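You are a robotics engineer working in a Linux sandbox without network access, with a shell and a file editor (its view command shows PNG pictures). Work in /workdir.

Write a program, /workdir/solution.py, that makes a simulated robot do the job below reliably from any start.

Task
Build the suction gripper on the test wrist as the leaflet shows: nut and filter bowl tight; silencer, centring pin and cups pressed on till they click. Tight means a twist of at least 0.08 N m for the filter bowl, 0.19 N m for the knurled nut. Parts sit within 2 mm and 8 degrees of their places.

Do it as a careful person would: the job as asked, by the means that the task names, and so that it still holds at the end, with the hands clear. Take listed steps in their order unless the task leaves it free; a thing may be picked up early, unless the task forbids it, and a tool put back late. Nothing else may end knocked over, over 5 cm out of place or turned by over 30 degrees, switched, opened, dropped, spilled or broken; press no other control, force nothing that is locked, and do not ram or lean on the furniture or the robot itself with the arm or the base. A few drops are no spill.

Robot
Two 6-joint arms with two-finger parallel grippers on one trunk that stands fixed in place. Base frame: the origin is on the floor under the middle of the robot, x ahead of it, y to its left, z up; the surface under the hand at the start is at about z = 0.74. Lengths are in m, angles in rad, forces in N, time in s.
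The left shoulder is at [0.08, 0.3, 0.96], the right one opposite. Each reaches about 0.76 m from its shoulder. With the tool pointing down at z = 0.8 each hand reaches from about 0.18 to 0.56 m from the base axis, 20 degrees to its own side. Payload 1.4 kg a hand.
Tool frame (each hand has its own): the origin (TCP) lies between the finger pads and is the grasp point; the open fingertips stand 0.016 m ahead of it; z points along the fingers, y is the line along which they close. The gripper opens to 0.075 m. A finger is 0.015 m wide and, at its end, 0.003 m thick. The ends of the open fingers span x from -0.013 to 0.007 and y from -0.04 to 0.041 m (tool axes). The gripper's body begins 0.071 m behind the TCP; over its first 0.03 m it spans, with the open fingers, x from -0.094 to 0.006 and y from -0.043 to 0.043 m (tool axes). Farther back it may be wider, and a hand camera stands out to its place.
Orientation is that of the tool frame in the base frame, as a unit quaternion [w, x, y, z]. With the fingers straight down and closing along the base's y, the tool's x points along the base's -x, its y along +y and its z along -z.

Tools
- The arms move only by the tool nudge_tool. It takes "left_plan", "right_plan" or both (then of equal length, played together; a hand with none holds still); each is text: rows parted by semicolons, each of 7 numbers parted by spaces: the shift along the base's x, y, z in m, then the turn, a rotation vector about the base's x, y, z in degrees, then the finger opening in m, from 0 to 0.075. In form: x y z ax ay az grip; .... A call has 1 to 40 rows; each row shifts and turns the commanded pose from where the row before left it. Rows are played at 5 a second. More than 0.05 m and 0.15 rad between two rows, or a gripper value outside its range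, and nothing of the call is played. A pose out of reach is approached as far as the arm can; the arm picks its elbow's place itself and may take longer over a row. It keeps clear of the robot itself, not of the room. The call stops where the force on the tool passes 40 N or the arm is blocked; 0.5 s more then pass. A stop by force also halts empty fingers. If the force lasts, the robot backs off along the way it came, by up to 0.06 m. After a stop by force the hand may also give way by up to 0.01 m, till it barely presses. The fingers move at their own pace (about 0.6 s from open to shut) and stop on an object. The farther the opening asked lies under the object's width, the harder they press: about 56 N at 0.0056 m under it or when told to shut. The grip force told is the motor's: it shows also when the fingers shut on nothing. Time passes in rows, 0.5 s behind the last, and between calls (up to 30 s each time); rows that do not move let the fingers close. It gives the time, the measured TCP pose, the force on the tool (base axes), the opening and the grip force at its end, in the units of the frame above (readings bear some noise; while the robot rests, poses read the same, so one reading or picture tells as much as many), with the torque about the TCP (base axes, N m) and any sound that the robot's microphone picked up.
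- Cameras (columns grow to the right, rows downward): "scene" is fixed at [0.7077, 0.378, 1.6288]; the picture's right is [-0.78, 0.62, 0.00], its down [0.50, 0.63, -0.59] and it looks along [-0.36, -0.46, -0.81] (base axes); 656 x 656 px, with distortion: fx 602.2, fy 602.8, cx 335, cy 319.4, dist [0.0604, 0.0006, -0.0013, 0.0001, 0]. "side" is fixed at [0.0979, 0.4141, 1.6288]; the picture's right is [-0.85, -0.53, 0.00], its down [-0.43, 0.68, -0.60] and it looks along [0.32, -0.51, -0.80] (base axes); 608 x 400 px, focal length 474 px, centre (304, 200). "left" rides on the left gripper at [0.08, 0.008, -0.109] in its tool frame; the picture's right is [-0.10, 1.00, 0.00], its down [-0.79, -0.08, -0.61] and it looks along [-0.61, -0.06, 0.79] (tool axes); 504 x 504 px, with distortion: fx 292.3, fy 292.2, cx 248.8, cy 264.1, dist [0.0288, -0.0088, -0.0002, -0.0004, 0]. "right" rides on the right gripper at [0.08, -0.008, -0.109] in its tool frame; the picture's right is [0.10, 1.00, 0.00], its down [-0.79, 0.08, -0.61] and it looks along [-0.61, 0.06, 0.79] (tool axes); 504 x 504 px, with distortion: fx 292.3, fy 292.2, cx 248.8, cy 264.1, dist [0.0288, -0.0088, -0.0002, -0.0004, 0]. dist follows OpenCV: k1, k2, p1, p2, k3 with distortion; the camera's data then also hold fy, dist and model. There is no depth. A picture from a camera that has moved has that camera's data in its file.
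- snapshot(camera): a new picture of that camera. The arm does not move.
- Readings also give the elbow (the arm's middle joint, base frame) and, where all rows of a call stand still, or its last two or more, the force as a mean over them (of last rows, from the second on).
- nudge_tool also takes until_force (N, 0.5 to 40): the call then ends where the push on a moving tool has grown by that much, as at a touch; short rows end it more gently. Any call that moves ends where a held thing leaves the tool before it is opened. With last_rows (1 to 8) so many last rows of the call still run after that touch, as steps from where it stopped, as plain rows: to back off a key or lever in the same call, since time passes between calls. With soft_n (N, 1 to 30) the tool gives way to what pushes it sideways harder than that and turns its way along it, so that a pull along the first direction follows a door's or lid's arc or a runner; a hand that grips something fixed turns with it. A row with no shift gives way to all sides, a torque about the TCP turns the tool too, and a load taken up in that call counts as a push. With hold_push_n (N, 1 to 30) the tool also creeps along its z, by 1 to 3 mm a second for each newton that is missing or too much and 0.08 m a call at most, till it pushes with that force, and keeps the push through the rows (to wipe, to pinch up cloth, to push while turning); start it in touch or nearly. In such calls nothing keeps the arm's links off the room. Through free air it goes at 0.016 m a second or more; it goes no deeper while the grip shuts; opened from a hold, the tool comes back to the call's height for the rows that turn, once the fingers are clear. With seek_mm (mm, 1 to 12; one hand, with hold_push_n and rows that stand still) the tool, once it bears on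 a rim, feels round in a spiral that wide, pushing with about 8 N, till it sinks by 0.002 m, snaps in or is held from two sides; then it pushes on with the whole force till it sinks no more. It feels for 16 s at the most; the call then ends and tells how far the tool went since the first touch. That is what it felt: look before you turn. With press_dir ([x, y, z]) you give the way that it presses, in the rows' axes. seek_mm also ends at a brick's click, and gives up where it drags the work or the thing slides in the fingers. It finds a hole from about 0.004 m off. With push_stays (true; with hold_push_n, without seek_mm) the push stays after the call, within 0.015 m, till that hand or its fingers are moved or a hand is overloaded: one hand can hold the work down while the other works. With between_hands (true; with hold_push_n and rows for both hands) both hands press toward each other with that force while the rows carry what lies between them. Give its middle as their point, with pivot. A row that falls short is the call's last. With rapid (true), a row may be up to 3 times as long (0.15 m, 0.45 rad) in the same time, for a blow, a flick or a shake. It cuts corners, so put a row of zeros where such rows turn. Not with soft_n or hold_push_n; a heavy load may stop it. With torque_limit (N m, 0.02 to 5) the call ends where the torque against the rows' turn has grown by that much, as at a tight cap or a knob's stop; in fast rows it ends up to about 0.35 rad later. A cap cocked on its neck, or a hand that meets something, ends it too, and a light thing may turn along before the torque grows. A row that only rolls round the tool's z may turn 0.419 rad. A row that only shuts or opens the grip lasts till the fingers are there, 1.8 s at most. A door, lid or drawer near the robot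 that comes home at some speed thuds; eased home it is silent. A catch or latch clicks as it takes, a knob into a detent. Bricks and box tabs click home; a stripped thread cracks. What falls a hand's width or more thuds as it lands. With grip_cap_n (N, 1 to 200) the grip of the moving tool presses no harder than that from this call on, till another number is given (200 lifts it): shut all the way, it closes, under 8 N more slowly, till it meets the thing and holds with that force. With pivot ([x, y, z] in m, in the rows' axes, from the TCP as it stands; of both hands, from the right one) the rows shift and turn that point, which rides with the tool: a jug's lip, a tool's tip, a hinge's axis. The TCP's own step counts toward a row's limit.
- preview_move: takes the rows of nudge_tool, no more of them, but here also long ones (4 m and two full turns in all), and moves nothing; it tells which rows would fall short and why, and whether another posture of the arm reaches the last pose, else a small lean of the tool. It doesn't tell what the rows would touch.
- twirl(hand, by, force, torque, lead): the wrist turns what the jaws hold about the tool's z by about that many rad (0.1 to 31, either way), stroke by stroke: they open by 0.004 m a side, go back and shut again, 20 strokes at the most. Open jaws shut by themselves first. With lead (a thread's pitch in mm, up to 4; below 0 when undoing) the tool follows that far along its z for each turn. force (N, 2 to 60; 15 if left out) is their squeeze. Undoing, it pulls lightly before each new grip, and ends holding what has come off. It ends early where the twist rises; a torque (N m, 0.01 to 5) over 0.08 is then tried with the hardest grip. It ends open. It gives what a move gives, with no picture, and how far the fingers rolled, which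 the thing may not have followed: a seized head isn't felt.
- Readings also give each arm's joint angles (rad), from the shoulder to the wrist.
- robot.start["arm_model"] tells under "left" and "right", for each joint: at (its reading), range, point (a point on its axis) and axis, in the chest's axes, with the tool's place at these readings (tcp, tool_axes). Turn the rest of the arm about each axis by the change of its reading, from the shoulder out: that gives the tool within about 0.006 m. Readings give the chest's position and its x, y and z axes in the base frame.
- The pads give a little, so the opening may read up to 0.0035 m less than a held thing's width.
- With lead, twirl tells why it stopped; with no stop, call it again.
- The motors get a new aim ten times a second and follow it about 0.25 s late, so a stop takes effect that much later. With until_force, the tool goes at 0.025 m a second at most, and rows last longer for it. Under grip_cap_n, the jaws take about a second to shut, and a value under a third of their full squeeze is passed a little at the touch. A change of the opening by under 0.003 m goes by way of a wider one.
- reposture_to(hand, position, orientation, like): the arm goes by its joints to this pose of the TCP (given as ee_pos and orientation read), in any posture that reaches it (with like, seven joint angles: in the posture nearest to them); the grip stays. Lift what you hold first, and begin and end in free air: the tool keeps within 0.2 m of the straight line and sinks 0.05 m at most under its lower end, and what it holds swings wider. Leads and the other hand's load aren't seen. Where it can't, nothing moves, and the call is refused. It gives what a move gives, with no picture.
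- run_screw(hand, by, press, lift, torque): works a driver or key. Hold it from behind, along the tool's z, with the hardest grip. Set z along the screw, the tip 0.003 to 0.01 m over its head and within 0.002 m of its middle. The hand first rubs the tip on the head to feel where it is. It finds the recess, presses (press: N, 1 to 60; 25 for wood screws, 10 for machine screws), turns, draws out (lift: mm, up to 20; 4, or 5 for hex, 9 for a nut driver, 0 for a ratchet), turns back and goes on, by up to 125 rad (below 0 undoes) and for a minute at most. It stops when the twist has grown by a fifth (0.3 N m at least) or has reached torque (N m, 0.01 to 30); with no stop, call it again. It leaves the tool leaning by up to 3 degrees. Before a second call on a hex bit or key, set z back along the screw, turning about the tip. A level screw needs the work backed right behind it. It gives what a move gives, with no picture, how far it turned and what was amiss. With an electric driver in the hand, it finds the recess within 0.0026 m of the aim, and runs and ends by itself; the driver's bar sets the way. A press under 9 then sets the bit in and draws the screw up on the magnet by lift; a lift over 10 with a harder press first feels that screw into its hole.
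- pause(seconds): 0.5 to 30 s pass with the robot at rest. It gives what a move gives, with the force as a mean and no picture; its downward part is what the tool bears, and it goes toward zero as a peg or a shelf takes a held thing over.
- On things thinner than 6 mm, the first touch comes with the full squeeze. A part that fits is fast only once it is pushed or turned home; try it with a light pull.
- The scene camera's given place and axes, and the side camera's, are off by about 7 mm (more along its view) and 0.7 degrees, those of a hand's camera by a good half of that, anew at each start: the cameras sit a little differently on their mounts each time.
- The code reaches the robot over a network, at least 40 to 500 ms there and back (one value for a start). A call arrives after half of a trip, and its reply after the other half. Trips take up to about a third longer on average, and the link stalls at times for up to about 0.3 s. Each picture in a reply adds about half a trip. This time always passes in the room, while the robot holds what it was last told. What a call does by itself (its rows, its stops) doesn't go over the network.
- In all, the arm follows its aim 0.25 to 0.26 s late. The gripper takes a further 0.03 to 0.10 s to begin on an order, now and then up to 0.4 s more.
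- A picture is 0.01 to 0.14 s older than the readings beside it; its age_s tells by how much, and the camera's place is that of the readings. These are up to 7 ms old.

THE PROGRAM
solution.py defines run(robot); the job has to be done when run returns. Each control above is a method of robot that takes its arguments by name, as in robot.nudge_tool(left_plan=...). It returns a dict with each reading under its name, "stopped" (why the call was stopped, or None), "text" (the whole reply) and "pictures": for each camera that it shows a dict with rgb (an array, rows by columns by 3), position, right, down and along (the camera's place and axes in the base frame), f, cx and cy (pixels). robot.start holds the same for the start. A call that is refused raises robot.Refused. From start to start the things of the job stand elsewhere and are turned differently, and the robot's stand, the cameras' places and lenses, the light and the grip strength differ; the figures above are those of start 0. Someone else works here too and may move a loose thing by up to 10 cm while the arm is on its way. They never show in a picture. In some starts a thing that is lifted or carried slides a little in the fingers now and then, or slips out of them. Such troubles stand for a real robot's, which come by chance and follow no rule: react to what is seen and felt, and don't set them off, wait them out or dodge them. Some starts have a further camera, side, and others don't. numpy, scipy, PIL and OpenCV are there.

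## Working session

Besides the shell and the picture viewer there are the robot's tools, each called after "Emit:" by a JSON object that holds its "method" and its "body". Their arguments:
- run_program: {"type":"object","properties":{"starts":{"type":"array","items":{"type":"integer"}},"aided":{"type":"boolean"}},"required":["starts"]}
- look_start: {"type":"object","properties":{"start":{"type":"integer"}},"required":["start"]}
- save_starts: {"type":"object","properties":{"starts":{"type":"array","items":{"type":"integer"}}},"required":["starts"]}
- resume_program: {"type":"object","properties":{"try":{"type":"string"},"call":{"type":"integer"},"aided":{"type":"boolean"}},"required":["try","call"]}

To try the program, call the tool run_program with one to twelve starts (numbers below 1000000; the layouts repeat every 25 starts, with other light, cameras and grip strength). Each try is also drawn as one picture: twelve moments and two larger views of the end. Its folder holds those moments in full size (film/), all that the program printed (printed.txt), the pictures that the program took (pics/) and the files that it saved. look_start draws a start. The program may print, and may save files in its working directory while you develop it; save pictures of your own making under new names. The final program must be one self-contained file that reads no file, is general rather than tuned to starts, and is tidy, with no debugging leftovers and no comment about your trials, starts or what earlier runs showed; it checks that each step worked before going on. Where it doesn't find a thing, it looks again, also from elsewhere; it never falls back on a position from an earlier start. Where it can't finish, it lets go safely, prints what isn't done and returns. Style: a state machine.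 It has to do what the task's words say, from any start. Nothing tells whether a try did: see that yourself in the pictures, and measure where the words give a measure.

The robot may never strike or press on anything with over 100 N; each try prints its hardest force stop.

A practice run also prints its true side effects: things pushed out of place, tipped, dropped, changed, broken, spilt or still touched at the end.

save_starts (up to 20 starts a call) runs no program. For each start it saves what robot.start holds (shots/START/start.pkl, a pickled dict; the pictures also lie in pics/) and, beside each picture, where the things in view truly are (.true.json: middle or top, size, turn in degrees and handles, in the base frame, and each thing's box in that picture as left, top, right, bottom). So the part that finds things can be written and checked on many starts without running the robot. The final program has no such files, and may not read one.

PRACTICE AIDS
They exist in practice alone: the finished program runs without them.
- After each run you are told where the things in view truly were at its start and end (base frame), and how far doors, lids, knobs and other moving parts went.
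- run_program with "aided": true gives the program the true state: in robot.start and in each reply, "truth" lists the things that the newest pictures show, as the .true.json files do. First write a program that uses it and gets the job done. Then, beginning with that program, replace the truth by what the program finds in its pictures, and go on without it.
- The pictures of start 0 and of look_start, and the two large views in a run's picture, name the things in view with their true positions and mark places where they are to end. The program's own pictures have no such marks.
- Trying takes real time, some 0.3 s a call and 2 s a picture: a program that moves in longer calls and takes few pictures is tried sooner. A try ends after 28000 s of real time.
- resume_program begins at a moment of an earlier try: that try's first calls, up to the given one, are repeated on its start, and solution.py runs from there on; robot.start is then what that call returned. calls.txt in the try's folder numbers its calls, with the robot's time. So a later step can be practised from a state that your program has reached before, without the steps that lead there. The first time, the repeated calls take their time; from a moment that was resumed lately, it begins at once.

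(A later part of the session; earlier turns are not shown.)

Emit:
{"method": "run_program", "body": {"starts": [207,232,257,226,204,216,212,213,215,220], "aided": true}}

```text
start 207: the program ran to its end; ended at 802 s after 421 calls; force stops 0; side effects: none; picture: runs/036_start207/film.png
truly, at the start (base frame, m): coupling middle [0.38, -0.118, 0.749], turned 165.0 degrees; ejector body middle [0.433, 0.181, 0.762], turned -138.0 degrees; nozzle cartridge middle [0.476, -0.403, 0.755], turned -29.0 degrees; filter element middle [0.625, -0.018, 0.75], turned 73.0 degrees; manifold middle [0.297, 0.231, 0.746], turned 49.0 degrees; keeper plate middle [0.569, 0.156, 0.744], turned 0.0 degrees; cup stem middle [0.523, -0.118, 0.751], turned 11.0 degrees; cup stem middle [0.327, -0.256, 0.762], turned -69.0 degrees; cup stem middle [0.586, -0.355, 0.762], turned -91.0 degrees; cup stem middle [0.645, -0.102, 0.762], turned -39.0 degrees; silencer middle [0.321, -0.028, 0.754], turned -115.0 degrees; filter bowl middle [0.257, -0.342, 0.757], turned -87.0 degrees; knurled nut middle [0.319, 0.059, 0.751], turned -143.0 degrees; centring pin middle [0.375, -0.249, 0.752], turned -21.0 degrees; suction cup middle [0.287, 0.143, 0.751], turned 149.0 degrees; suction cup middle [0.315, -0.21, 0.751], turned 60.0 degrees
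truly, at the end (base frame, m): coupling middle [0.412, -0.042, 0.749], turned -25.0 degrees; ejector body middle [0.421, 0.225, 0.762], turned -135.0 degrees; nozzle cartridge middle [0.145, 0.079, 0.052], turned -128.0 degrees; filter element middle [0.398, -0.137, 0.748], turned -52.0 degrees; manifold middle [0.349, 0.233, 0.746], turned 50.0 degrees; keeper plate middle [0.421, -0.065, 0.771], turned -68.0 degrees; cup stem middle [0.456, 0.094, 0.747], turned 146.0 degrees; cup stem middle [0.486, -0.156, 0.747], turned 20.0 degrees; cup stem middle [0.586, -0.355, 0.762], turned -91.0 degrees; cup stem middle [0.645, -0.102, 0.762], turned -39.0 degrees; silencer middle [0.521, -0.184, 0.768], turned -167.0 degrees; filter bowl middle [0.421, -0.094, 0.756], turned -56.0 degrees; knurled nut middle [0.409, -0.035, 0.763], turned 34.0 degrees; centring pin middle [0.447, -0.232, 0.752], turned -147.0 degrees; suction cup middle [0.287, 0.143, 0.751], turned 149.0 degrees; suction cup middle [0.315, -0.21, 0.751], turned 60.0 degrees
Setback: the manifold isn't where it was.
CAPPED
calls 421 sim 801.4 cpu 68

start 232: the program ran to its end; ended at 643 s after 421 calls; force stops 0; side effects: none; picture: runs/036_start232/film.png
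truly, at the start (base frame, m): coupling middle [0.38, -0.118, 0.749], turned 165.0 degrees; ejector body middle [0.433, 0.181, 0.762], turned -138.0 degrees; nozzle cartridge middle [0.476, -0.403, 0.755], turned -29.0 degrees; filter element middle [0.625, -0.018, 0.75], turned 73.0 degrees; manifold middle [0.297, 0.231, 0.746], turned 49.0 degrees; keeper plate middle [0.569, 0.156, 0.744], turned 0.0 degrees; cup stem middle [0.523, -0.118, 0.751], turned 11.0 degrees; cup stem middle [0.327, -0.256, 0.762], turned -69.0 degrees; cup stem middle [0.586, -0.355, 0.762], turned -91.0 degrees; cup stem middle [0.645, -0.102, 0.762], turned -39.0 degrees; silencer middle [0.321, -0.028, 0.754], turned -115.0 degrees; filter bowl middle [0.257, -0.342, 0.757], turned -87.0 degrees; knurled nut middle [0.319, 0.059, 0.751], turned -143.0 degrees; centring pin middle [0.375, -0.249, 0.752], turned -21.0 degrees; suction cup middle [0.287, 0.143, 0.751], turned 149.0 degrees; suction cup middle [0.315, -0.21, 0.751], turned 60.0 degrees
truly, at the end (base frame, m): coupling middle [0.409, -0.06, 0.749], turned 161.0 degrees; ejector body middle [0.388, -0.372, 0.762], turned 165.0 degrees; nozzle cartridge middle [0.286, 0.022, 0.746], turned -22.0 degrees; filter element middle [0.625, -0.018, 0.75], turned 73.0 degrees; manifold middle [0.283, -0.095, 0.746], turned -105.0 degrees; keeper plate middle [0.459, 0.006, 0.751], turned -59.0 degrees; cup stem middle [0.46, 0.094, 0.747], turned 146.0 degrees; cup stem middle [0.327, -0.256, 0.762], turned -69.0 degrees; cup stem middle [0.586, -0.355, 0.762], turned -91.0 degrees; cup stem middle [0.645, -0.102, 0.762], turned -39.0 degrees; silencer middle [0.321, -0.028, 0.754], turned -115.0 degrees; filter bowl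 middle [0.448, -0.198, 0.755], turned -20.0 degrees; knurled nut middle [0.321, 0.077, 0.751], turned -149.0 degrees; centring pin middle [0.568, -0.256, 0.748], turned 95.0 degrees; suction cup middle [0.287, 0.143, 0.751], turned 149.0 degrees; suction cup middle [0.315, -0.21, 0.751], turned 60.0 degrees
Setback: the hand doesn't get down to the filter element.
CAPPED
calls 421 sim 643.2 cpu 65

start 257: the program ran to its end; ended at 834 s after 421 calls; force stops 0; side effects: none; picture: runs/036_start257/film.png
truly, at the start (base frame, m): coupling middle [0.38, -0.118, 0.749], turned 165.0 degrees; ejector body middle [0.433, 0.181, 0.762], turned -138.0 degrees; nozzle cartridge middle [0.476, -0.403, 0.755], turned -29.0 degrees; filter element middle [0.625, -0.018, 0.75], turned 73.0 degrees; manifold middle [0.297, 0.231, 0.746], turned 49.0 degrees; keeper plate middle [0.569, 0.156, 0.744], turned 0.0 degrees; cup stem middle [0.523, -0.118, 0.751], turned 11.0 degrees; cup stem middle [0.327, -0.256, 0.762], turned -69.0 degrees; cup stem middle [0.586, -0.355, 0.762], turned -91.0 degrees; cup stem middle [0.645, -0.102, 0.762], turned -39.0 degrees; silencer middle [0.321, -0.028, 0.754], turned -115.0 degrees; filter bowl middle [0.257, -0.342, 0.757], turned -87.0 degrees; knurled nut middle [0.319, 0.059, 0.751], turned -143.0 degrees; centring pin middle [0.375, -0.249, 0.752], turned -21.0 degrees; suction cup middle [0.287, 0.143, 0.751], turned 149.0 degrees; suction cup middle [0.315, -0.21, 0.751], turned 60.0 degrees
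truly, at the end (base frame, m): coupling middle [0.41, -0.058, 0.749], turned 161.0 degrees; ejector body middle [0.283, -0.372, 0.762], turned 120.0 degrees; nozzle cartridge middle [0.443, -0.192, 0.755], turned -137.0 degrees; filter element middle [0.504, -0.161, 0.751], turned 97.0 degrees; manifold middle [0.361, 0.025, 0.746], turned -106.0 degrees; keeper plate middle [0.569, 0.156, 0.744], turned 0.0 degrees; cup stem middle [0.452, 0.097, 0.747], turned 146.0 degrees; cup stem middle [0.327, -0.256, 0.762], turned -69.0 degrees; cup stem middle [0.586, -0.355, 0.762], turned -91.0 degrees; cup stem middle [0.645, -0.102, 0.762], turned -39.0 degrees; silencer middle [0.321, -0.028, 0.754], turned -115.0 degrees; filter bowl middle [0.658, -0.235, 0.755], turned 24.0 degrees; knurled nut middle [0.412, -0.004, 0.751], turned -95.0 degrees; centring pin middle [0.634, -0.18, 0.748], turned -86.0 degrees; suction cup middle [0.287, 0.143, 0.751], turned 149.0 degrees; suction cup middle [0.315, -0.21, 0.751], turned 60.0 degrees
CAPPED
calls 421 sim 833.2 cpu 75

start 226: the program ran to its end; ended at 811 s after 421 calls; force stops 0; side effects: none; picture: runs/036_start226/film.png
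truly, at the start (base frame, m): coupling middle [0.312, -0.195, 0.749], turned 180.0 degrees; ejector body middle [0.54, -0.04, 0.762], turned 9.0 degrees; nozzle cartridge middle [0.623, -0.51, 0.755], turned 47.0 degrees; filter element middle [0.375, -0.264, 0.75], turned 100.0 degrees; manifold middle [0.378, 0.006, 0.746], turned -112.0 degrees; keeper plate middle [0.556, -0.15, 0.744], turned -70.0 degrees; cup stem middle [0.589, -0.324, 0.762], turned -99.0 degrees; cup stem middle [0.269, -0.333, 0.762], turned -139.0 degrees; cup stem middle [0.604, -0.563, 0.762], turned -57.0 degrees; cup stem middle [0.559, -0.366, 0.747], turned 142.0 degrees; silencer middle [0.28, -0.404, 0.754], turned 102.0 degrees; filter bowl middle [0.283, -0.539, 0.757], turned 123.0 degrees; knurled nut middle [0.458, -0.2, 0.751], turned -171.0 degrees; centring pin middle [0.434, -0.548, 0.752], turned -23.0 degrees; suction cup middle [0.4, -0.22, 0.751], turned -5.0 degrees; suction cup middle [0.441, -0.489, 0.751], turned -76.0 degrees
truly, at the end (base frame, m): 
CAPPED
calls 421 sim 811.0 cpu 78

start 204: the program ran to its end; ended at 664 s after 399 calls; force stops 0; side effects: vg stem1 on the floor; picture: runs/036_start204/film.png
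truly, at the start (base frame, m): coupling middle [0.307, 0.311, 0.749], turned -39.0 degrees; ejector body middle [0.47, 0.438, 0.762], turned 21.0 degrees; nozzle cartridge middle [0.407, -0.172, 0.755], turned -39.0 degrees; filter element middle [0.598, -0.169, 0.75], turned -65.0 degrees; manifold middle [0.357, 0.002, 0.746], turned 77.0 degrees; keeper plate middle [0.569, 0.243, 0.744], turned 106.0 degrees; cup stem middle [0.313, 0.15, 0.762], turned -116.0 degrees; cup stem middle [0.448, -0.223, 0.762], turned 173.0 degrees; cup stem middle [0.545, -0.16, 0.762], turned 163.0 degrees; cup stem middle [0.587, -0.063, 0.762], turned -174.0 degrees; silencer middle [0.603, 0.115, 0.754], turned 129.0 degrees; filter bowl middle [0.308, -0.157, 0.757], turned -144.0 degrees; knurled nut middle [0.266, 0.196, 0.751], turned 6.0 degrees; centring pin middle [0.362, -0.127, 0.752], turned 105.0 degrees; suction cup middle [0.597, 0.025, 0.751], turned -56.0 degrees; suction cup middle [0.433, 0.317, 0.751], turned 72.0 degrees
truly, at the end (base frame, m): coupling middle [0.327, 0.409, 0.749], turned -28.0 degrees; ejector body middle [0.45, 0.134, 0.77], turned 35.0 degrees; nozzle cartridge middle [0.427, -0.176, 0.746], turned 2.0 degrees; filter element middle [0.361, -0.012, 0.748], turned -61.0 degrees; manifold middle [0.451, 0.183, 0.765], turned 31.0 degrees; keeper plate middle [0.303, 0.418, 0.761], turned 148.0 degrees; cup stem middle [0.313, 0.15, 0.762], turned -116.0 degrees; cup stem middle [0.44, -0.265, 0.007], turned 172.0 degrees; cup stem middle [0.545, -0.16, 0.762], turned 163.0 degrees; cup stem middle [0.587, -0.063, 0.762], turned -174.0 degrees; silencer middle [0.408, 0.162, 0.75], turned 126.0 degrees; filter bowl middle [0.512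, -0.122, 0.771], turned -81.0 degrees; knurled nut middle [0.363, 0.197, 0.751], turned 51.0 degrees; centring pin middle [0.362, -0.127, 0.752], turned 105.0 degrees; suction cup middle [0.597, 0.025, 0.751], turned -56.0 degrees; suction cup middle [0.484, 0.317, 0.751], turned 99.0 degrees
Setback: the coupling isn't where it was.
Setback: the keeper plate isn't where it was.
calls 399 sim 663.2 cpu 59

start 216: the program ran to its end; ended at 657 s after 342 calls; force stops 0; side effects: none; picture: runs/036_start216/film.png
truly, at the start (base frame, m): coupling middle [0.333, 0.235, 0.749], turned -170.0 degrees; ejector body middle [0.348, 0.372, 0.762], turned -28.0 degrees; nozzle cartridge middle [0.455, -0.041, 0.755], turned 85.0 degrees; filter element middle [0.394, 0.24, 0.75], turned 134.0 degrees; manifold middle [0.326, 0.067, 0.746], turned -17.0 degrees; keeper plate middle [0.589, 0.274, 0.744], turned 176.0 degrees; cup stem middle [0.581, 0.116, 0.762], turned -63.0 degrees; cup stem middle [0.253, -0.203, 0.762], turned 96.0 degrees; cup stem middle [0.407, 0.176, 0.762], turned -130.0 degrees; cup stem middle [0.587, 0.042, 0.762], turned -36.0 degrees; silencer middle [0.632, -0.221, 0.754], turned -16.0 degrees; filter bowl middle [0.43, 0.005, 0.757], turned 164.0 degrees; knurled nut middle [0.525, 0.403, 0.751], turned 146.0 degrees; centring pin middle [0.391, -0.181, 0.752], turned -21.0 degrees; suction cup middle [0.348, -0.041, 0.751], turned 54.0 degrees; suction cup middle [0.34, -0.129, 0.751], turned -62.0 degrees
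truly, at the end (base frame, m): coupling middle [0.404, 0.078, 0.763], turned 167.0 degrees; ejector body middle [0.425, -0.01, 0.767], turned -43.0 degrees; nozzle cartridge middle [0.405, -0.07, 0.746], turned -170.0 degrees; filter element middle [0.575, 0.067, 0.748], turned -85.0 degrees; manifold middle [0.599, 0.185, 0.746], turned -169.0 degrees; keeper plate middle [0.475, 0.021, 0.751], turned 167.0 degrees; cup stem middle [0.581, 0.116, 0.762], turned -63.0 degrees; cup stem middle [0.253, -0.203, 0.762], turned 96.0 degrees; cup stem middle [0.462, 0.188, 0.747], turned -175.0 degrees; cup stem middle [0.587, 0.042, 0.762], turned -36.0 degrees; silencer middle [0.445, -0.122, 0.754], turned -21.0 degrees; filter bowl middle [0.394, -0.024, 0.757], turned 161.0 degrees; knurled nut middle [0.486, 0.297, 0.751], turned -107.0 degrees; centring pin middle [0.364, -0.176, 0.748], turned -101.0 degrees; suction cup middle [0.379, 0.081, 0.751], turned 40.0 degrees; suction cup middle [0.34, -0.129, 0.751], turned -62.0 degrees
calls 342 sim 656.4 cpu 53

start 212: the program ran to its end; ended at 687 s after 421 calls; force stops 0; side effects: vg keeper is still touched; picture: runs/036_start212/film.png
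truly, at the start (base frame, m): coupling middle [0.6, 0.058, 0.749], turned -173.0 degrees; ejector body middle [0.418, 0.126, 0.762], turned -128.0 degrees; nozzle cartridge middle [0.546, -0.15, 0.755], turned 66.0 degrees; filter element middle [0.252, -0.328, 0.75], turned -79.0 degrees; manifold middle [0.419, 0.303, 0.746], turned -133.0 degrees; keeper plate middle [0.625, 0.233, 0.744], turned 44.0 degrees; cup stem middle [0.487, -0.3, 0.762], turned -142.0 degrees; cup stem middle [0.592, -0.038, 0.762], turned -118.0 degrees; cup stem middle [0.591, -0.195, 0.762], turned -156.0 degrees; cup stem middle [0.412, -0.322, 0.762], turned -155.0 degrees; silencer middle [0.418, -0.281, 0.754], turned -161.0 degrees; filter bowl middle [0.469, -0.12, 0.757], turned 96.0 degrees; knurled nut middle [0.275, 0.009, 0.751], turned 172.0 degrees; centring pin middle [0.392, -0.197, 0.752], turned -178.0 degrees; suction cup middle [0.323, -0.145, 0.751], turned 51.0 degrees; suction cup middle [0.336, 0.009, 0.751], turned -7.0 degrees
truly, at the end (base frame, m): coupling middle [0.463, 0.157, 0.749], turned -150.0 degrees; ejector body middle [0.338, 0.048, 0.762], turned -59.0 degrees; nozzle cartridge middle [0.347, -0.323, 0.755], turned -5.0 degrees; filter element middle [0.454, -0.115, 0.748], turned 35.0 degrees; manifold middle [0.441, 0.297, 0.746], turned -90.0 degrees; keeper plate middle [0.417, 0.058, 0.78], turned 79.0 degrees; cup stem middle [0.487, -0.3, 0.762], turned -142.0 degrees; cup stem middle [0.592, -0.038, 0.762], turned -118.0 degrees; cup stem middle [0.591, -0.195, 0.762], turned -156.0 degrees; cup stem middle [0.647, -0.161, 0.747], turned -57.0 degrees; silencer middle [0.418, -0.281, 0.754], turned -161.0 degrees; filter bowl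 middle [0.3, 0.02, 0.755], turned 27.0 degrees; knurled nut middle [0.275, 0.009, 0.751], turned 173.0 degrees; centring pin middle [0.549, -0.062, 0.748], turned -37.0 degrees; suction cup middle [0.323, -0.145, 0.751], turned 51.0 degrees; suction cup middle [0.318, -0.018, 0.752], turned 11.0 degrees
CAPPED
calls 421 sim 686.4 cpu 70

start 213: the program ran to its end; ended at 701 s after 411 calls; force stops 0; side effects: none; picture: runs/036_start213/film.png
truly, at the start (base frame, m): coupling middle [0.334, -0.071, 0.749], turned -134.0 degrees; ejector body middle [0.36, 0.186, 0.762], turned -7.0 degrees; nozzle cartridge middle [0.598, 0.025, 0.755], turned 131.0 degrees; filter element middle [0.61, -0.059, 0.75], turned 135.0 degrees; manifold middle [0.353, 0.338, 0.746], turned 105.0 degrees; keeper plate middle [0.552, 0.187, 0.744], turned -80.0 degrees; cup stem middle [0.239, -0.194, 0.762], turned -121.0 degrees; cup stem middle [0.402, -0.214, 0.762], turned -143.0 degrees; cup stem middle [0.464, -0.162, 0.762], turned 18.0 degrees; cup stem middle [0.576, -0.274, 0.762], turned -4.0 degrees; silencer middle [0.245, 0.133, 0.754], turned -93.0 degrees; filter bowl middle [0.3, -0.262, 0.757], turned -171.0 degrees; knurled nut middle [0.46, 0.312, 0.751], turned 52.0 degrees; centring pin middle [0.679, -0.313, 0.752], turned -161.0 degrees; suction cup middle [0.406, -0.003, 0.751], turned 12.0 degrees; suction cup middle [0.358, -0.178, 0.751], turned 105.0 degrees
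truly, at the end (base frame, m): coupling middle [0.402, 0.038, 0.749], turned 170.0 degrees; ejector body middle [0.362, 0.186, 0.762], turned -8.0 degrees; nozzle cartridge middle [0.598, 0.025, 0.755], turned 131.0 degrees; filter element middle [0.61, -0.059, 0.75], turned 135.0 degrees; manifold middle [0.403, 0.22, 0.761], turned -153.0 degrees; keeper plate middle [0.468, 0.197, 0.756], turned -105.0 degrees; cup stem middle [0.239, -0.194, 0.762], turned -121.0 degrees; cup stem middle [0.484, -0.171, 0.747], turned -9.0 degrees; cup stem middle [0.463, -0.162, 0.762], turned 22.0 degrees; cup stem middle [0.576, -0.274, 0.762], turned -4.0 degrees; silencer middle [0.667, 0.091, 0.75], turned -180.0 degrees; filter bowl middle [0.516, -0.139, 0.771], turned -167.0 degrees; knurled nut middle [0.485, 0.296, 0.751], turned 49.0 degrees; centring pin middle [0.383, 0.097, 0.752], turned -138.0 degrees; suction cup middle [0.364, -0.322, 0.751], turned 43.0 degrees; suction cup middle [0.358, -0.178, 0.751], turned 105.0 degrees
Setback: stopped in row 7 (left hand): the held thing left the tool; the commanded pose is now the measured one.
Setback: the keeper plate isn't where it was.
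Setback: the hand doesn't get down to the filter element.
Setback: the manifold isn't where it was.
Setback: the hand doesn't get down to the nozzle cartridge.
calls 411 sim 700.5 cpu 56

start 215: the program ran to its end; ended at 630 s after 421 calls; force stops 0; side effects: none; picture: runs/036_start215/film.png
truly, at the start (base frame, m): coupling middle [0.318, 0.017, 0.749], turned 90.0 degrees; ejector body middle [0.31, 0.114, 0.762], turned -13.0 degrees; nozzle cartridge middle [0.424, -0.312, 0.755], turned 153.0 degrees; filter element middle [0.333, -0.254, 0.75], turned -141.0 degrees; manifold middle [0.503, 0.181, 0.746], turned 8.0 degrees; keeper plate middle [0.63, 0.263, 0.744], turned 30.0 degrees; cup stem middle [0.596, 0.034, 0.762], turned -90.0 degrees; cup stem middle [0.429, -0.27, 0.762], turned -18.0 degrees; cup stem middle [0.469, -0.191, 0.762], turned -160.0 degrees; cup stem middle [0.605, -0.281, 0.762], turned 80.0 degrees; silencer middle [0.285, -0.231, 0.754], turned -128.0 degrees; filter bowl middle [0.369, -0.058, 0.757], turned 48.0 degrees; knurled nut middle [0.302, 0.298, 0.751], turned -56.0 degrees; centring pin middle [0.464, -0.253, 0.752], turned -77.0 degrees; suction cup middle [0.447, 0.107, 0.751], turned -27.0 degrees; suction cup middle [0.27, -0.133, 0.751], turned -105.0 degrees
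truly, at the end (base frame, m): coupling middle [0.401, -0.047, 0.749], turned 103.0 degrees; ejector body middle [0.402, 0.111, 0.768], turned 40.0 degrees; nozzle cartridge middle [0.424, -0.312, 0.755], turned 153.0 degrees; filter element middle [0.328, -0.254, 0.747], turned 165.0 degrees; manifold middle [0.418, 0.01, 0.756], turned -80.0 degrees; keeper plate middle [0.397, 0.032, 0.744], turned 156.0 degrees; cup stem middle [0.596, 0.034, 0.762], turned -90.0 degrees; cup stem middle [0.446, -0.08, 0.747], turned 39.0 degrees; cup stem middle [0.469, -0.191, 0.762], turned -160.0 degrees; cup stem middle [0.605, -0.281, 0.762], turned 80.0 degrees; silencer middle [0.383, -0.222, 0.754], turned -123.0 degrees; filter bowl middle [0.322, -0.037, 0.755], turned 110.0 degrees; knurled nut middle [0.36, -0.055, 0.753], turned 53.0 degrees; centring pin middle [0.374, -0.207, 0.748], turned 112.0 degrees; suction cup middle [0.409, 0.16, 0.752], turned 82.0 degrees; suction cup middle [0.27, -0.133, 0.751], turned -105.0 degrees
CAPPED
calls 421 sim 629.5 cpu 63

start 220: the program ran to its end; ended at 781 s after 401 calls; force stops 0; side effects: none; picture: runs/036_start220/film.png
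truly, at the start (base frame, m): coupling middle [0.564, 0.282, 0.749], turned 100.0 degrees; ejector body middle [0.377, 0.225, 0.762], turned -95.0 degrees; nozzle cartridge middle [0.34, -0.02, 0.755], turned -55.0 degrees; filter element middle [0.321, 0.122, 0.75], turned -78.0 degrees; manifold middle [0.504, 0.178, 0.746], turned -22.0 degrees; keeper plate middle [0.466, 0.312, 0.744], turned -97.0 degrees; cup stem middle [0.526, -0.324, 0.766], turned -6.0 degrees; cup stem middle [0.444, -0.234, 0.762], turned -171.0 degrees; cup stem middle [0.42, 0.118, 0.762], turned -37.0 degrees; cup stem middle [0.485, 0.101, 0.762], turned 98.0 degrees; silencer middle [0.377, -0.2, 0.754], turned 32.0 degrees; filter bowl middle [0.626, -0.291, 0.757], turned 161.0 degrees; knurled nut middle [0.414, -0.129, 0.751], turned 46.0 degrees; centring pin middle [0.323, -0.278, 0.752], turned 138.0 degrees; suction cup middle [0.262, -0.112, 0.751], turned 103.0 degrees; suction cup middle [0.27, 0.029, 0.751], turned -172.0 degrees
truly, at the end (base frame, m): coupling middle [0.486, 0.122, 0.76], turned 124.0 degrees; ejector body middle [0.383, 0.038, 0.758], turned -92.0 degrees; nozzle cartridge middle [0.367, -0.058, 0.755], turned -92.0 degrees; filter element middle [0.321, 0.125, 0.75], turned -79.0 degrees; manifold middle [0.452, 0.067, 0.765], turned -100.0 degrees; keeper plate middle [0.435, 0.049, 0.764], turned 165.0 degrees; cup stem middle [0.526, -0.324, 0.766], turned -6.0 degrees; cup stem middle [0.4, -0.297, 0.747], turned 108.0 degrees; cup stem middle [0.42, 0.118, 0.762], turned -37.0 degrees; cup stem middle [0.484, 0.148, 0.747], turned -152.0 degrees; silencer middle [0.33, 0.106, 0.75], turned -90.0 degrees; filter bowl middle [0.303,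 -0.168, 0.756], turned 81.0 degrees; knurled nut middle [0.427, -0.011, 0.753], turned 93.0 degrees; centring pin middle [0.363, 0.06, 0.752], turned -163.0 degrees; suction cup middle [0.262, -0.112, 0.751], turned 103.0 degrees; suction cup middle [0.27, 0.029, 0.751], turned -172.0 degrees
Setback: the hand doesn't get down to the manifold.
Setback: the hand doesn't get down to the knurled nut.
Setback: the knurled nut isn't where it was.
Setback: the hand doesn't get down to the filter element.
calls 401 sim 781.1 cpu 72
```

```bash
cd /workdir; ls runs | tail -30; grep -E "RESULT|BUG" runs/036_*/log.txt | cut -c1-170; wc -l src/*
```

```text
031_start21
031_start8
032_start200
032_start203
032_start204
032_start206
032_start210
033_start210
034_start202
034_start207
034_start209
034_start211
034_start212
034_start213
034_start215
034_start216
034_start218
034_start222
034_start224
034_start235
036_start204
036_start207
036_start212
036_start213
036_start215
036_start216
036_start220
036_start226
036_start232
036_start257
runs/036_start204/log.txt:59 94.8 ===== RESULT survey [] []
runs/036_start204/log.txt:79 128.4 ===== RESULT nut true [[-44, 27, 19, 0]] found [('nut', True, [-43, 26, 20], 0, 0.59)]
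runs/036_start204/log.txt:99 155.6 ===== RESULT   put aside [[-131, 102, 11, 0]] 0
runs/036_start204/log.txt:120 195.2 ===== RESULT cup true [[-48, -15, 19, 0]] found [('cup', True, [-47, -17, 20], 0, 0.5)]
runs/036_start204/log.txt:140 224.1 ===== RESULT   put aside [[-10, 223, 11, 0]] 0
runs/036_start204/log.txt:166 270.6 ===== RESULT sile true [[-86, 68, 10, 90]] found [('sile', True, [-85, 65, 10], 90, 0.64)]
runs/036_start204/log.txt:183 299.5 ===== RESULT mani true [[-23, 66, 13, 9]] found [('mani', True, [-22, 64, 13], 9, 0.71), ('cup', False, [-41, 111, 12], 77, 0.49)]
runs/036_start204/log.txt:207 337.5 ===== RESULT   put aside [[-189, -56, 6, 0]] 0
runs/036_start204/log.txt:224 368.3 ===== RESULT plat true [[-66, 3, 10, 9]] found [('plat', True, [-65, 0, 9], 9, 0.66)]
runs/036_start204/log.txt:270 440.3 ===== RESULT body true [[-44, 40, 30, 0]] found [('body', True, [-43, 37, 30], 0, 0.72)]
runs/036_start204/log.txt:270 440.3 ===== RESULT   no plan
runs/036_start204/log.txt:296 489.5 ===== RESULT bowl true [[18, -217, 31, 0]] found [('bowl', False, [18, -219, 31], 0, 0.43)]
runs/036_start204/log.txt:316 520.7 ===== RESULT stem true [[-54, -359, -733, 95]] found []
runs/036_start204/log.txt:340 564.0 ===== RESULT mani true [[-43, 89, 26, 34]] found []
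runs/036_start204/log.txt:362 602.6 ===== RESULT cart true [[-67, -270, 6, 90]] found [('cart', True, [-66, -273, 6], 90, 0.52)]
runs/036_start204/log.txt:378 628.2 ===== RESULT pin true [[-132, -221, 12, 0]] found [('pin', True, [-131, -225, 13], 0, 0.66)]
runs/036_start204/log.txt:399 663.2 ===== RESULT elem true [[-133, -106, 8, 90]] found [('elem', True, [-133, -109, 8], 91, 0.73)]
runs/036_start207/log.txt:87 158.7 ===== RESULT survey [] [('cup stem', 74)]
runs/036_start207/log.txt:109 206.7 ===== RESULT   put aside [[-33, 148, 7, 95]] 96
runs/036_start207/log.txt:126 241.2 ===== RESULT cart true [[-94, 35, 6, 90]] found [('cart', True, [-98, 35, 6], 89, 0.54)]
runs/036_start207/log.txt:157 303.3 ===== RESULT bowl true [[-71, -14, 16, 180]] found [('bowl', True, [-76, -14, 16], 180, 0.5)]
runs/036_start207/log.txt:177 347.5 ===== RESULT coup true [[-77, 11, 9, 0]] found [('coup', True, [-81, 12, 10], 0, 0.71), ('bowl', True, [-73, -38, 16], 180, 0.61)]
runs/036_start207/log.txt:197 386.2 ===== RESULT pin true [[1, -46, 20, 0]] found [('pin', True, [-5, -47, 21], 0, 0.56)]
runs/036_start207/log.txt:221 429.8 ===== RESULT   put aside [[-41, -178, 12, 0]] 0
runs/036_start207/log.txt:238 459.6 ===== RESULT cup true [[-173, -156, 11, 0]] found [('cup', True, [24, -263, 26], 0, 0.52)]
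runs/036_start207/log.txt:258 491.3 ===== RESULT   put aside [[-173, -156, 11, 0]] 0
runs/036_start207/log.txt:281 533.8 ===== RESULT body true [[-33, 72, 29, 11]] found [('body', True, [-37, 71, 26], 12, 0.59)]
runs/036_start207/log.txt:302 567.2 ===== RESULT   put aside [[-68, 278, 22, 0]] 0
runs/036_start207/log.txt:326 614.4 ===== RESULT nut true [[-80, 18, 23, 180]] found []
runs/036_start207/log.txt:351 665.2 ===== RESULT elem true [] found [('elem', True, [-95, -84, 8], 91, 0.58), ('stem', True, [152, -50, 23], 0, 0.53), ('elem', False, [25
runs/036_start207/log.txt:377 716.4 ===== RESULT plat true [[-68, -12, 31, 24]] found []
runs/036_start207/log.txt:397 757.3 ===== RESULT stem true [[-3, -103, 7, 95]] found [('bowl', True, [-72, -40, 17], 0, 0.55), ('stem', True, [-6, -103, 7], 95, 0.46)]
runs/036_start207/log.txt:415 791.5 ===== RESULT sile true [[32, -131, 28, 0]] found [('sile', True, [27, -131, 29], 0, 0.65)]
runs/036_start212/log.txt:123 197.9 ===== RESULT survey [] []
runs/036_start212/log.txt:141 224.4 ===== RESULT cart true [[-49, -42, 14, 91]] found [('cart', True, [-49, -42, 13], 90, 0.56)]
runs/036_start212/log.txt:162 258.5 ===== RESULT   put aside [[-145, -321, 15, 0]] 0
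runs/036_start212/log.txt:186 299.9 ===== RESULT mani true [[-45, 63, 13, 9]] found [('mani', True, [-46, 63, 13], 9, 0.63)]
runs/036_start212/log.txt:206 327.1 ===== RESULT   put aside [[-52, 299, 6, 0]] 0
runs/036_start212/log.txt:230 366.3 ===== RESULT bowl true [[-192, 22, 14, 90]] found [('cup', True, [-158, 10, 12], 0, 0.69), ('bowl', True, [-193, 22, 14], 90, 0.67), (
runs/036_start212/log.txt:254 412.5 ===== RESULT plat true [[5, -67, 10, 9]] found [('plat', True, [4, -67, 10], 10, 0.57)]
runs/036_start212/log.txt:276 446.5 ===== RESULT   put aside [[-147, 198, 4, 0]] 0
runs/036_start212/log.txt:293 475.8 ===== RESULT stem true [[99, -193, 22, 0]] found [('stem', True, [155, -157, 7], 94, 0.47)]
runs/036_start212/log.txt:310 507.4 ===== RESULT elem true [[-38, -113, 8, 90]] found [('elem', True, [-38, -112, 7], 90, 0.59)]
runs/036_start212/log.txt:332 547.9 ===== RESULT body true [[-154, 50, 22, 0]] found [('body', True, [-155, 50, 22], 0, 0.61), ('cup', True, [-175, -15, 12], 68, 0.57), (
runs/036_start212/log.txt:349 576.7 ===== RESULT coup true [[-68, -11, 14, 10]] found [('coup', True, [-69, -10, 15], 10, 0.62)]
runs/036_start212/log.txt:369 606.1 ===== RESULT   put aside [[-29, 160, 9, 0]] 0
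runs/036_start212/log.txt:389 638.8 ===== RESULT pin true [[57, -59, 8, 90]] found [('pin', True, [56, -59, 8], 92, 0.59)]
runs/036_start212/log.txt:411 674.0 ===== RESULT plat true [[-76, 62, 8, 7]] found [('plat', True, [-77, 62, 9], 7, 0.56)]
runs/036_start213/log.txt:71 116.0 ===== RESULT survey [] []
runs/036_start213/log.txt:90 151.0 ===== RESULT pin true [[4, -51, 22, 0]] found [('pin', True, [5, -50, 21], 0, 0.56)]
runs/036_start213/log.txt:111 183.5 ===== RESULT   put aside [[-111, 100, 14, 0]] 0
runs/036_start213/log.txt:134 223.5 ===== RESULT nut true [[-24, 48, 21, 0]] found [('nut', True, [-23, 48, 20], 0, 0.56)]
runs/036_start213/log.txt:154 253.9 ===== RESULT   put aside [[-9, 299, 13, 0]] 0
runs/036_start213/log.txt:189 311.0 ===== RESULT stem true [[-10, -168, 9, 95]] found [('stem', True, [-8, -169, 7], 95, 0.51)]
runs/036_start213/log.txt:209 351.6 ===== RESULT cup true [[-36, -37, 21, 0]] found [('cup', True, [-35, -37, 20], 0, 0.56)]
runs/036_start213/log.txt:229 381.0 ===== RESULT   put aside [[-130, -319, 13, 0]] 0
runs/036_start213/log.txt:251 420.3 ===== RESULT plat true [[-71, 9, 11, 8]] found [('plat', True, [-70, 9, 10], 8, 0.67)]
runs/036_start213/log.txt:304 508.3 ===== RESULT bowl true [[22, -136, 33, 0]] found []
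runs/036_start213/log.txt:337 567.5 ===== RESULT mani true [[-62, 66, 14, 9]] found [('mani', True, [-61, 66, 12], 9, 0.69)]
runs/036_start213/log.txt:381 643.6 ===== RESULT sile true [[173, 94, 12, 90]] found []
runs/036_start213/log.txt:398 677.9 ===== RESULT coup true [[-92, 41, 11, 0]] found [('coup', True, [-92, 41, 10], 0, 0.73)]
runs/036_start215/log.txt:63 90.9 ===== RESULT survey [] []
runs/036_start215/log.txt:82 120.3 ===== RESULT sile true [[33, -231, 29, 0]] found [('sile', True, [32, -232, 29], 0, 0.7)]
runs/036_start215/log.txt:102 144.6 ===== RESULT   put aside [[-110, -219, 14, 0]] 0
runs/036_start215/log.txt:119 171.3 ===== RESULT stem true [[-59, -95, 7, 95]] found [('stem', True, [-59, -95, 7], 95, 0.52)]
runs/036_start215/log.txt:143 210.4 ===== RESULT mani true [[-62, -39, 12, 8]] found [('mani', True, [-62, -39, 12], 9, 0.76)]
runs/036_start215/log.txt:163 236.5 ===== RESULT   put aside [[-32, 321, 6, 0]] 0
runs/036_start215/log.txt:181 267.2 ===== RESULT plat true [[-84, -27, 9, 6]] found [('plat', True, [-85, -28, 8], 6, 0.65), ('stem', True, [-52, -78, 7], 95, 0.5)]
runs/036_start215/log.txt:204 299.2 ===== RESULT   put aside [[-149, 217, 4, 0]] 0
runs/036_start215/log.txt:221 323.0 ===== RESULT plat true [[-94, 34, 4, 180]] found [('plat', True, [-94, 34, 4], 0, 0.56)]
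runs/036_start215/log.txt:245 361.4 ===== RESULT pin true [[-7, -161, 120, 1]] found [('pin', False, [16, -116, 11], 115, 0.43)]
runs/036_start215/log.txt:262 387.2 ===== RESULT elem true [[-21, -44, 16, 90]] found [('elem', True, [-21, -44, 16], 92, 0.62), ('elem', False, [24, -125, 22], 91, 0.44)
runs/036_start215/log.txt:283 418.0 ===== RESULT   put aside [[-165, -251, 7, 90]] 90
runs/036_start215/log.txt:302 449.7 ===== RESULT cup true [[-223, -130, 11, 0]] found [('cup', True, [23, -223, 25], 0, 0.47)]
runs/036_start215/log.txt:322 473.2 ===== RESULT   put aside [[-223, -130, 11, 0]] 0
runs/036_start215/log.txt:346 509.8 ===== RESULT body true [[-91, 114, 28, 30]] found [('cup', True, [-83, 163, 12], 64, 0.5)]
runs/036_start215/log.txt:368 540.6 ===== RESULT bowl true [[-171, -34, 15, 90]] found [('bowl', True, [-171, -34, 14], 86, 0.56)]
runs/036_start215/log.txt:385 569.1 ===== RESULT coup true [[-91, -43, 9, 0]] found [('coup', True, [-92, -43, 10], 0, 0.73)]
runs/036_start215/log.txt:407 606.7 ===== RESULT mani true [[-72, 12, 32, 28]] found [('stem', False, [-40, -90, 7], 95, 0.45)]
runs/036_start216/log.txt:61 113.4 ===== RESULT survey [] []
runs/036_start216/log.txt:81 151.7 ===== RESULT sile true [[24, -225, 29, 0]] found [('sile', True, [25, -226, 28], 0, 0.55)]
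runs/036_start216/log.txt:101 183.8 ===== RESULT   put aside [[-48, -219, 15, 0]] 0
runs/036_start216/log.txt:125 233.2 ===== RESULT stem true [[-31, 91, 8, 95]] found [('stem', True, [-30, 91, 7], 95, 0.41)]
runs/036_start216/log.txt:145 272.7 ===== RESULT mani true [[-76, 9, 12, 7]] found [('mani', True, [-74, 8, 11], 7, 0.65)]
runs/036_start216/log.txt:165 305.0 ===== RESULT   put aside [[-191, 20, 7, 0]] 0
runs/036_start216/log.txt:186 349.2 ===== RESULT plat true [[-19, -66, 26, 16]] found []
runs/036_start216/log.txt:205 384.9 ===== RESULT pin true [[-130, -273, 9, 90]] found [('pin', True, [-129, -273, 7], 90, 0.61)]
runs/036_start216/log.txt:225 423.9 ===== RESULT elem true [[81, -30, 9, 90]] found [('elem', True, [84, -30, 7], 91, 0.56)]
runs/036_start216/log.txt:242 458.1 ===== RESULT cup true [[-101, -20, 12, 180]] found [('cup', True, [-100, -20, 11], 180, 0.62)]
runs/036_start216/log.txt:263 502.6 ===== RESULT body true [[-69, -107, 28, 21]] found [('plat', True, [-18, -76, 11], 9, 0.52), ('cart', True, [-88, -172, 6], 91, 0.44),
runs/036_start216/log.txt:284 545.9 ===== RESULT coup true [[-90, -19, 24, 32]] found [('cup', True, [-114, -17, 11], 180, 0.44)]
runs/036_start216/log.txt:301 577.6 ===== RESULT mani true [[105, 88, 7, 180]] found [('mani', True, [106, 88, 6], 0, 0.64)]
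runs/036_start216/log.txt:322 618.8 ===== RESULT nut true [[-22, 47, 20, 0]] found [('nut', True, [-22, 47, 20], 0, 0.52)]
runs/036_start216/log.txt:342 656.4 ===== RESULT   put aside [[-8, 199, 12, 0]] 0
runs/036_start220/log.txt:71 128.8 ===== RESULT survey [] []
runs/036_start220/log.txt:96 175.2 ===== RESULT sile true [[-105, -4, 11, 90]] found [('sile', True, [-104, -5, 9], 91, 0.58)]
runs/036_start220/log.txt:122 230.6 ===== RESULT body true [[-116, 41, 19, 90]] found []
runs/036_start220/log.txt:143 272.7 ===== RESULT plat true [[-73, 28, 46, 6]] found []
runs/036_start220/log.txt:173 328.8 ===== RESULT cart true [[14, -243, 30, 0]] found [('cart', True, [17, -242, 30], 0, 0.6)]
runs/036_start220/log.txt:195 365.2 ===== RESULT   put aside [[-127, -56, 16, 0]] 0
runs/036_start220/log.txt:222 417.4 ===== RESULT mani true [[-70, 26, 56, 6]] found []
runs/036_start220/log.txt:243 464.5 ===== RESULT coup true [[-12, 121, 21, 24]] found []
runs/036_start220/log.txt:267 513.9 ===== RESULT cup true [[-232, -110, 12, 0]] found [('cup', True, [-19, -196, 12], 65, 0.61)]
runs/036_start220/log.txt:284 545.9 ===== RESULT pin true [[-28, -38, 21, 0]] found [('pin', True, [-26, -38, 21], 0, 0.61)]
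runs/036_start220/log.txt:305 582.9 ===== RESULT   put aside [[-131, 62, 13, 0]] 0
runs/036_start220/log.txt:331 634.6 ===== RESULT stem true [[-16, -250, 109, 2]] found []
runs/036_start220/log.txt:353 679.2 ===== RESULT bowl true [[-29, -145, 114, 9]] found []
runs/036_start220/log.txt:370 710.8 ===== RESULT nut true [[-50, 1, 20, 0]] found [('nut', True, [-49, 1, 20], 0, 0.52), ('stem', True, [-75, 120, 23], 0, 0.47)]
runs/036_start226/log.txt:79 147.6 ===== RESULT survey [] [('cup stem', 95)]
runs/036_start226/log.txt:100 188.3 ===== RESULT   put aside [[-143, 226, 8, 95]] 95
runs/036_start226/log.txt:117 222.7 ===== RESULT cup true [[30, -259, 26, 0]] found [('cup', True, [28, -260, 25], 0, 0.65)]
runs/036_start226/log.txt:142 269.5 ===== RESULT   put aside [[-65, 202, 12, 0]] 0
runs/036_start226/log.txt:159 305.2 ===== RESULT stem true [[-44, 17, 31, 0]] found [('stem', True, [-48, 16, 31], 0, 0.64), ('stem', False, [-144, 222, 7], 95, 0.46)]
runs/036_start226/log.txt:181 343.3 ===== RESULT   put aside [[-61, -140, 23, 0]] 0
runs/036_start226/log.txt:202 386.9 ===== RESULT bowl true [[-154, -159, 17, 180]] found []
runs/036_start226/log.txt:222 431.5 ===== RESULT body true [[-12, -241, 33, 9]] found [('body', True, [-16, -243, 32], 9, 0.72)]
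runs/036_start226/log.txt:242 470.3 ===== RESULT   put aside [[18, 323, 23, 0]] 0
runs/036_start226/log.txt:261 506.1 ===== RESULT mani true [[-112, 313, 7, 0]] found [('mani', True, [-117, 312, 6], 0, 0.72)]
runs/036_start226/log.txt:281 547.2 ===== RESULT plat true [[-18, -90, 9, 174]] found [('plat', True, [-22, -91, 8], 6, 0.64)]
runs/036_start226/log.txt:301 582.2 ===== RESULT   put aside [] 0
runs/036_start226/log.txt:322 624.1 ===== RESULT pin true [] found [('pin', False, [163, -180, 7], 90, 0.52), ('pin', False, [173, -181, 7], 90, 0.42), ('pin', False, [12
runs/036_start226/log.txt:343 662.9 ===== RESULT sile true [] found [('sile', True, [-31, -45, 19], 91, 0.65), ('sile', True, [-41, -44, 15], 88, 0.44)]
runs/036_start226/log.txt:343 662.9 ===== RESULT   no plan
runs/036_start226/log.txt:364 708.6 ===== RESULT coup true [] found []
runs/036_start226/log.txt:382 739.8 ===== RESULT elem true [] found [('elem', True, [-47, -9, 19], 0, 0.73)]
runs/036_start226/log.txt:402 774.9 ===== RESULT   put aside [] 0
runs/036_start232/log.txt:101 148.5 ===== RESULT survey [] [('cup stem', 69)]
runs/036_start232/log.txt:125 192.6 ===== RESULT   put aside [[-28, 148, 7, 95]] 94
runs/036_start232/log.txt:144 223.9 ===== RESULT cart true [[-203, 76, 6, 90]] found [('cart', True, [-207, 76, 6], 91, 0.57)]
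runs/036_start232/log.txt:164 256.9 ===== RESULT mani true [[-61, 63, 12, 9]] found [('mani', True, [-65, 62, 12], 9, 0.6)]
runs/036_start232/log.txt:190 293.8 ===== RESULT   put aside [[-205, -39, 6, 0]] 0
runs/036_start232/log.txt:211 324.9 ===== RESULT mani true [[-71, 27, 11, 6]] found [('mani', True, [-76, 26, 11], 7, 0.71)]
runs/036_start232/log.txt:231 347.8 ===== RESULT   put aside [[-205, -40, 6, 0]] 0
runs/036_start232/log.txt:252 383.3 ===== RESULT bowl true [[-40, -143, 15, 90]] found [('bowl', True, [-45, -145, 14], 91, 0.58)]
runs/036_start232/log.txt:273 417.3 ===== RESULT coup true [[-79, -6, 9, 0]] found [('coup', True, [-84, -7, 10], 0, 0.58)]
runs/036_start232/log.txt:297 455.7 ===== RESULT pin true [[30, -194, 26, 0]] found []
runs/036_start232/log.txt:319 489.7 ===== RESULT cup true [[-173, -156, 11, 0]] found []
runs/036_start232/log.txt:338 524.6 ===== RESULT body true [[15, -175, 36, 0]] found [('body', True, [9, -176, 37], 0, 0.63), ('pin', True, [71, -204, 13], 0, 0.44)]
runs/036_start232/log.txt:358 547.2 ===== RESULT   put aside [[-100, -318, 22, 0]] 0
runs/036_start232/log.txt:384 584.1 ===== RESULT nut true [[-167, 131, 11, 180]] found []
runs/036_start232/log.txt:421 643.2 ===== RESULT plat true [[-29, 60, 11, 10]] found [('plat', True, [-34, 59, 12], 9, 0.54)]
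runs/036_start257/log.txt:93 170.1 ===== RESULT survey [] [('cup stem', 75)]
runs/036_start257/log.txt:114 217.3 ===== RESULT   put aside [[-39, 151, 7, 95]] 94
runs/036_start257/log.txt:131 252.4 ===== RESULT cart true [[-31, 38, 14, 90]] found [('cart', True, [-34, 37, 15], 89, 0.6)]
runs/036_start257/log.txt:159 311.4 ===== RESULT   put aside [[-48, -138, 15, 0]] 0
runs/036_start257/log.txt:177 348.4 ===== RESULT mani true [[-67, 76, 11, 8]] found [('mani', True, [-70, 75, 10], 8, 0.72)]
runs/036_start257/log.txt:200 390.0 ===== RESULT   put aside [[-208, -38, 6, 0]] 0
runs/036_start257/log.txt:217 422.2 ===== RESULT mani true [[-130, 79, 6, 180]] found [('mani', True, [-133, 78, 6], 0, 0.69)]
runs/036_start257/log.txt:238 467.8 ===== RESULT bowl true [[167, -181, 14, 90]] found [('bowl', False, [4, -115, 32], 89, 0.46)]
runs/036_start257/log.txt:258 509.8 ===== RESULT coup true [[-81, -4, 9, 0]] found [('coup', True, [-84, -5, 10], 0, 0.71)]
runs/036_start257/log.txt:282 557.6 ===== RESULT pin true [[31, -186, 26, 0]] found []
runs/036_start257/log.txt:303 599.5 ===== RESULT cup true [[-176, -156, 11, 0]] found [('cup', True, [-43, -32, 19], 0, 0.43)]
runs/036_start257/log.txt:323 633.5 ===== RESULT   put aside [[-176, -156, 11, 0]] 0
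runs/036_start257/log.txt:345 684.6 ===== RESULT body true [[29, -177, 36, 0]] found [('body', True, [27, -179, 37], 0, 0.63)]
runs/036_start257/log.txt:365 717.8 ===== RESULT   put aside [[-208, -318, 22, 0]] 0
runs/036_start257/log.txt:389 764.5 ===== RESULT nut true [[-79, 50, 11, 180]] found [('nut', True, [-81, 49, 11], 180, 0.52)]
runs/036_start257/log.txt:414 816.0 ===== RESULT elem true [[13, -107, 11, 90]] found [('elem', True, [12, -108, 12], 94, 0.52), ('elem', True, [136, -127, 7], 90, 0.45),
runs/036_start257/log.txt:414 816.0 ===== RESULT   no plan
    18 src/00_head.py
    94 src/10_frames.py
   118 src/20_shape.py
   159 src/25_parts.py
   217 src/30_picture.py
   185 src/35_search.py
   100 src/40_kinematics.py
   199 src/50_world.py
   224 src/60_arm.py
   327 src/70_plan.py
    37 src/75_seats.py
   191 src/80_cell.py
   329 src/85_skills.py
   124 src/87_screw.py
   261 src/90_job.py
  2583 total
```

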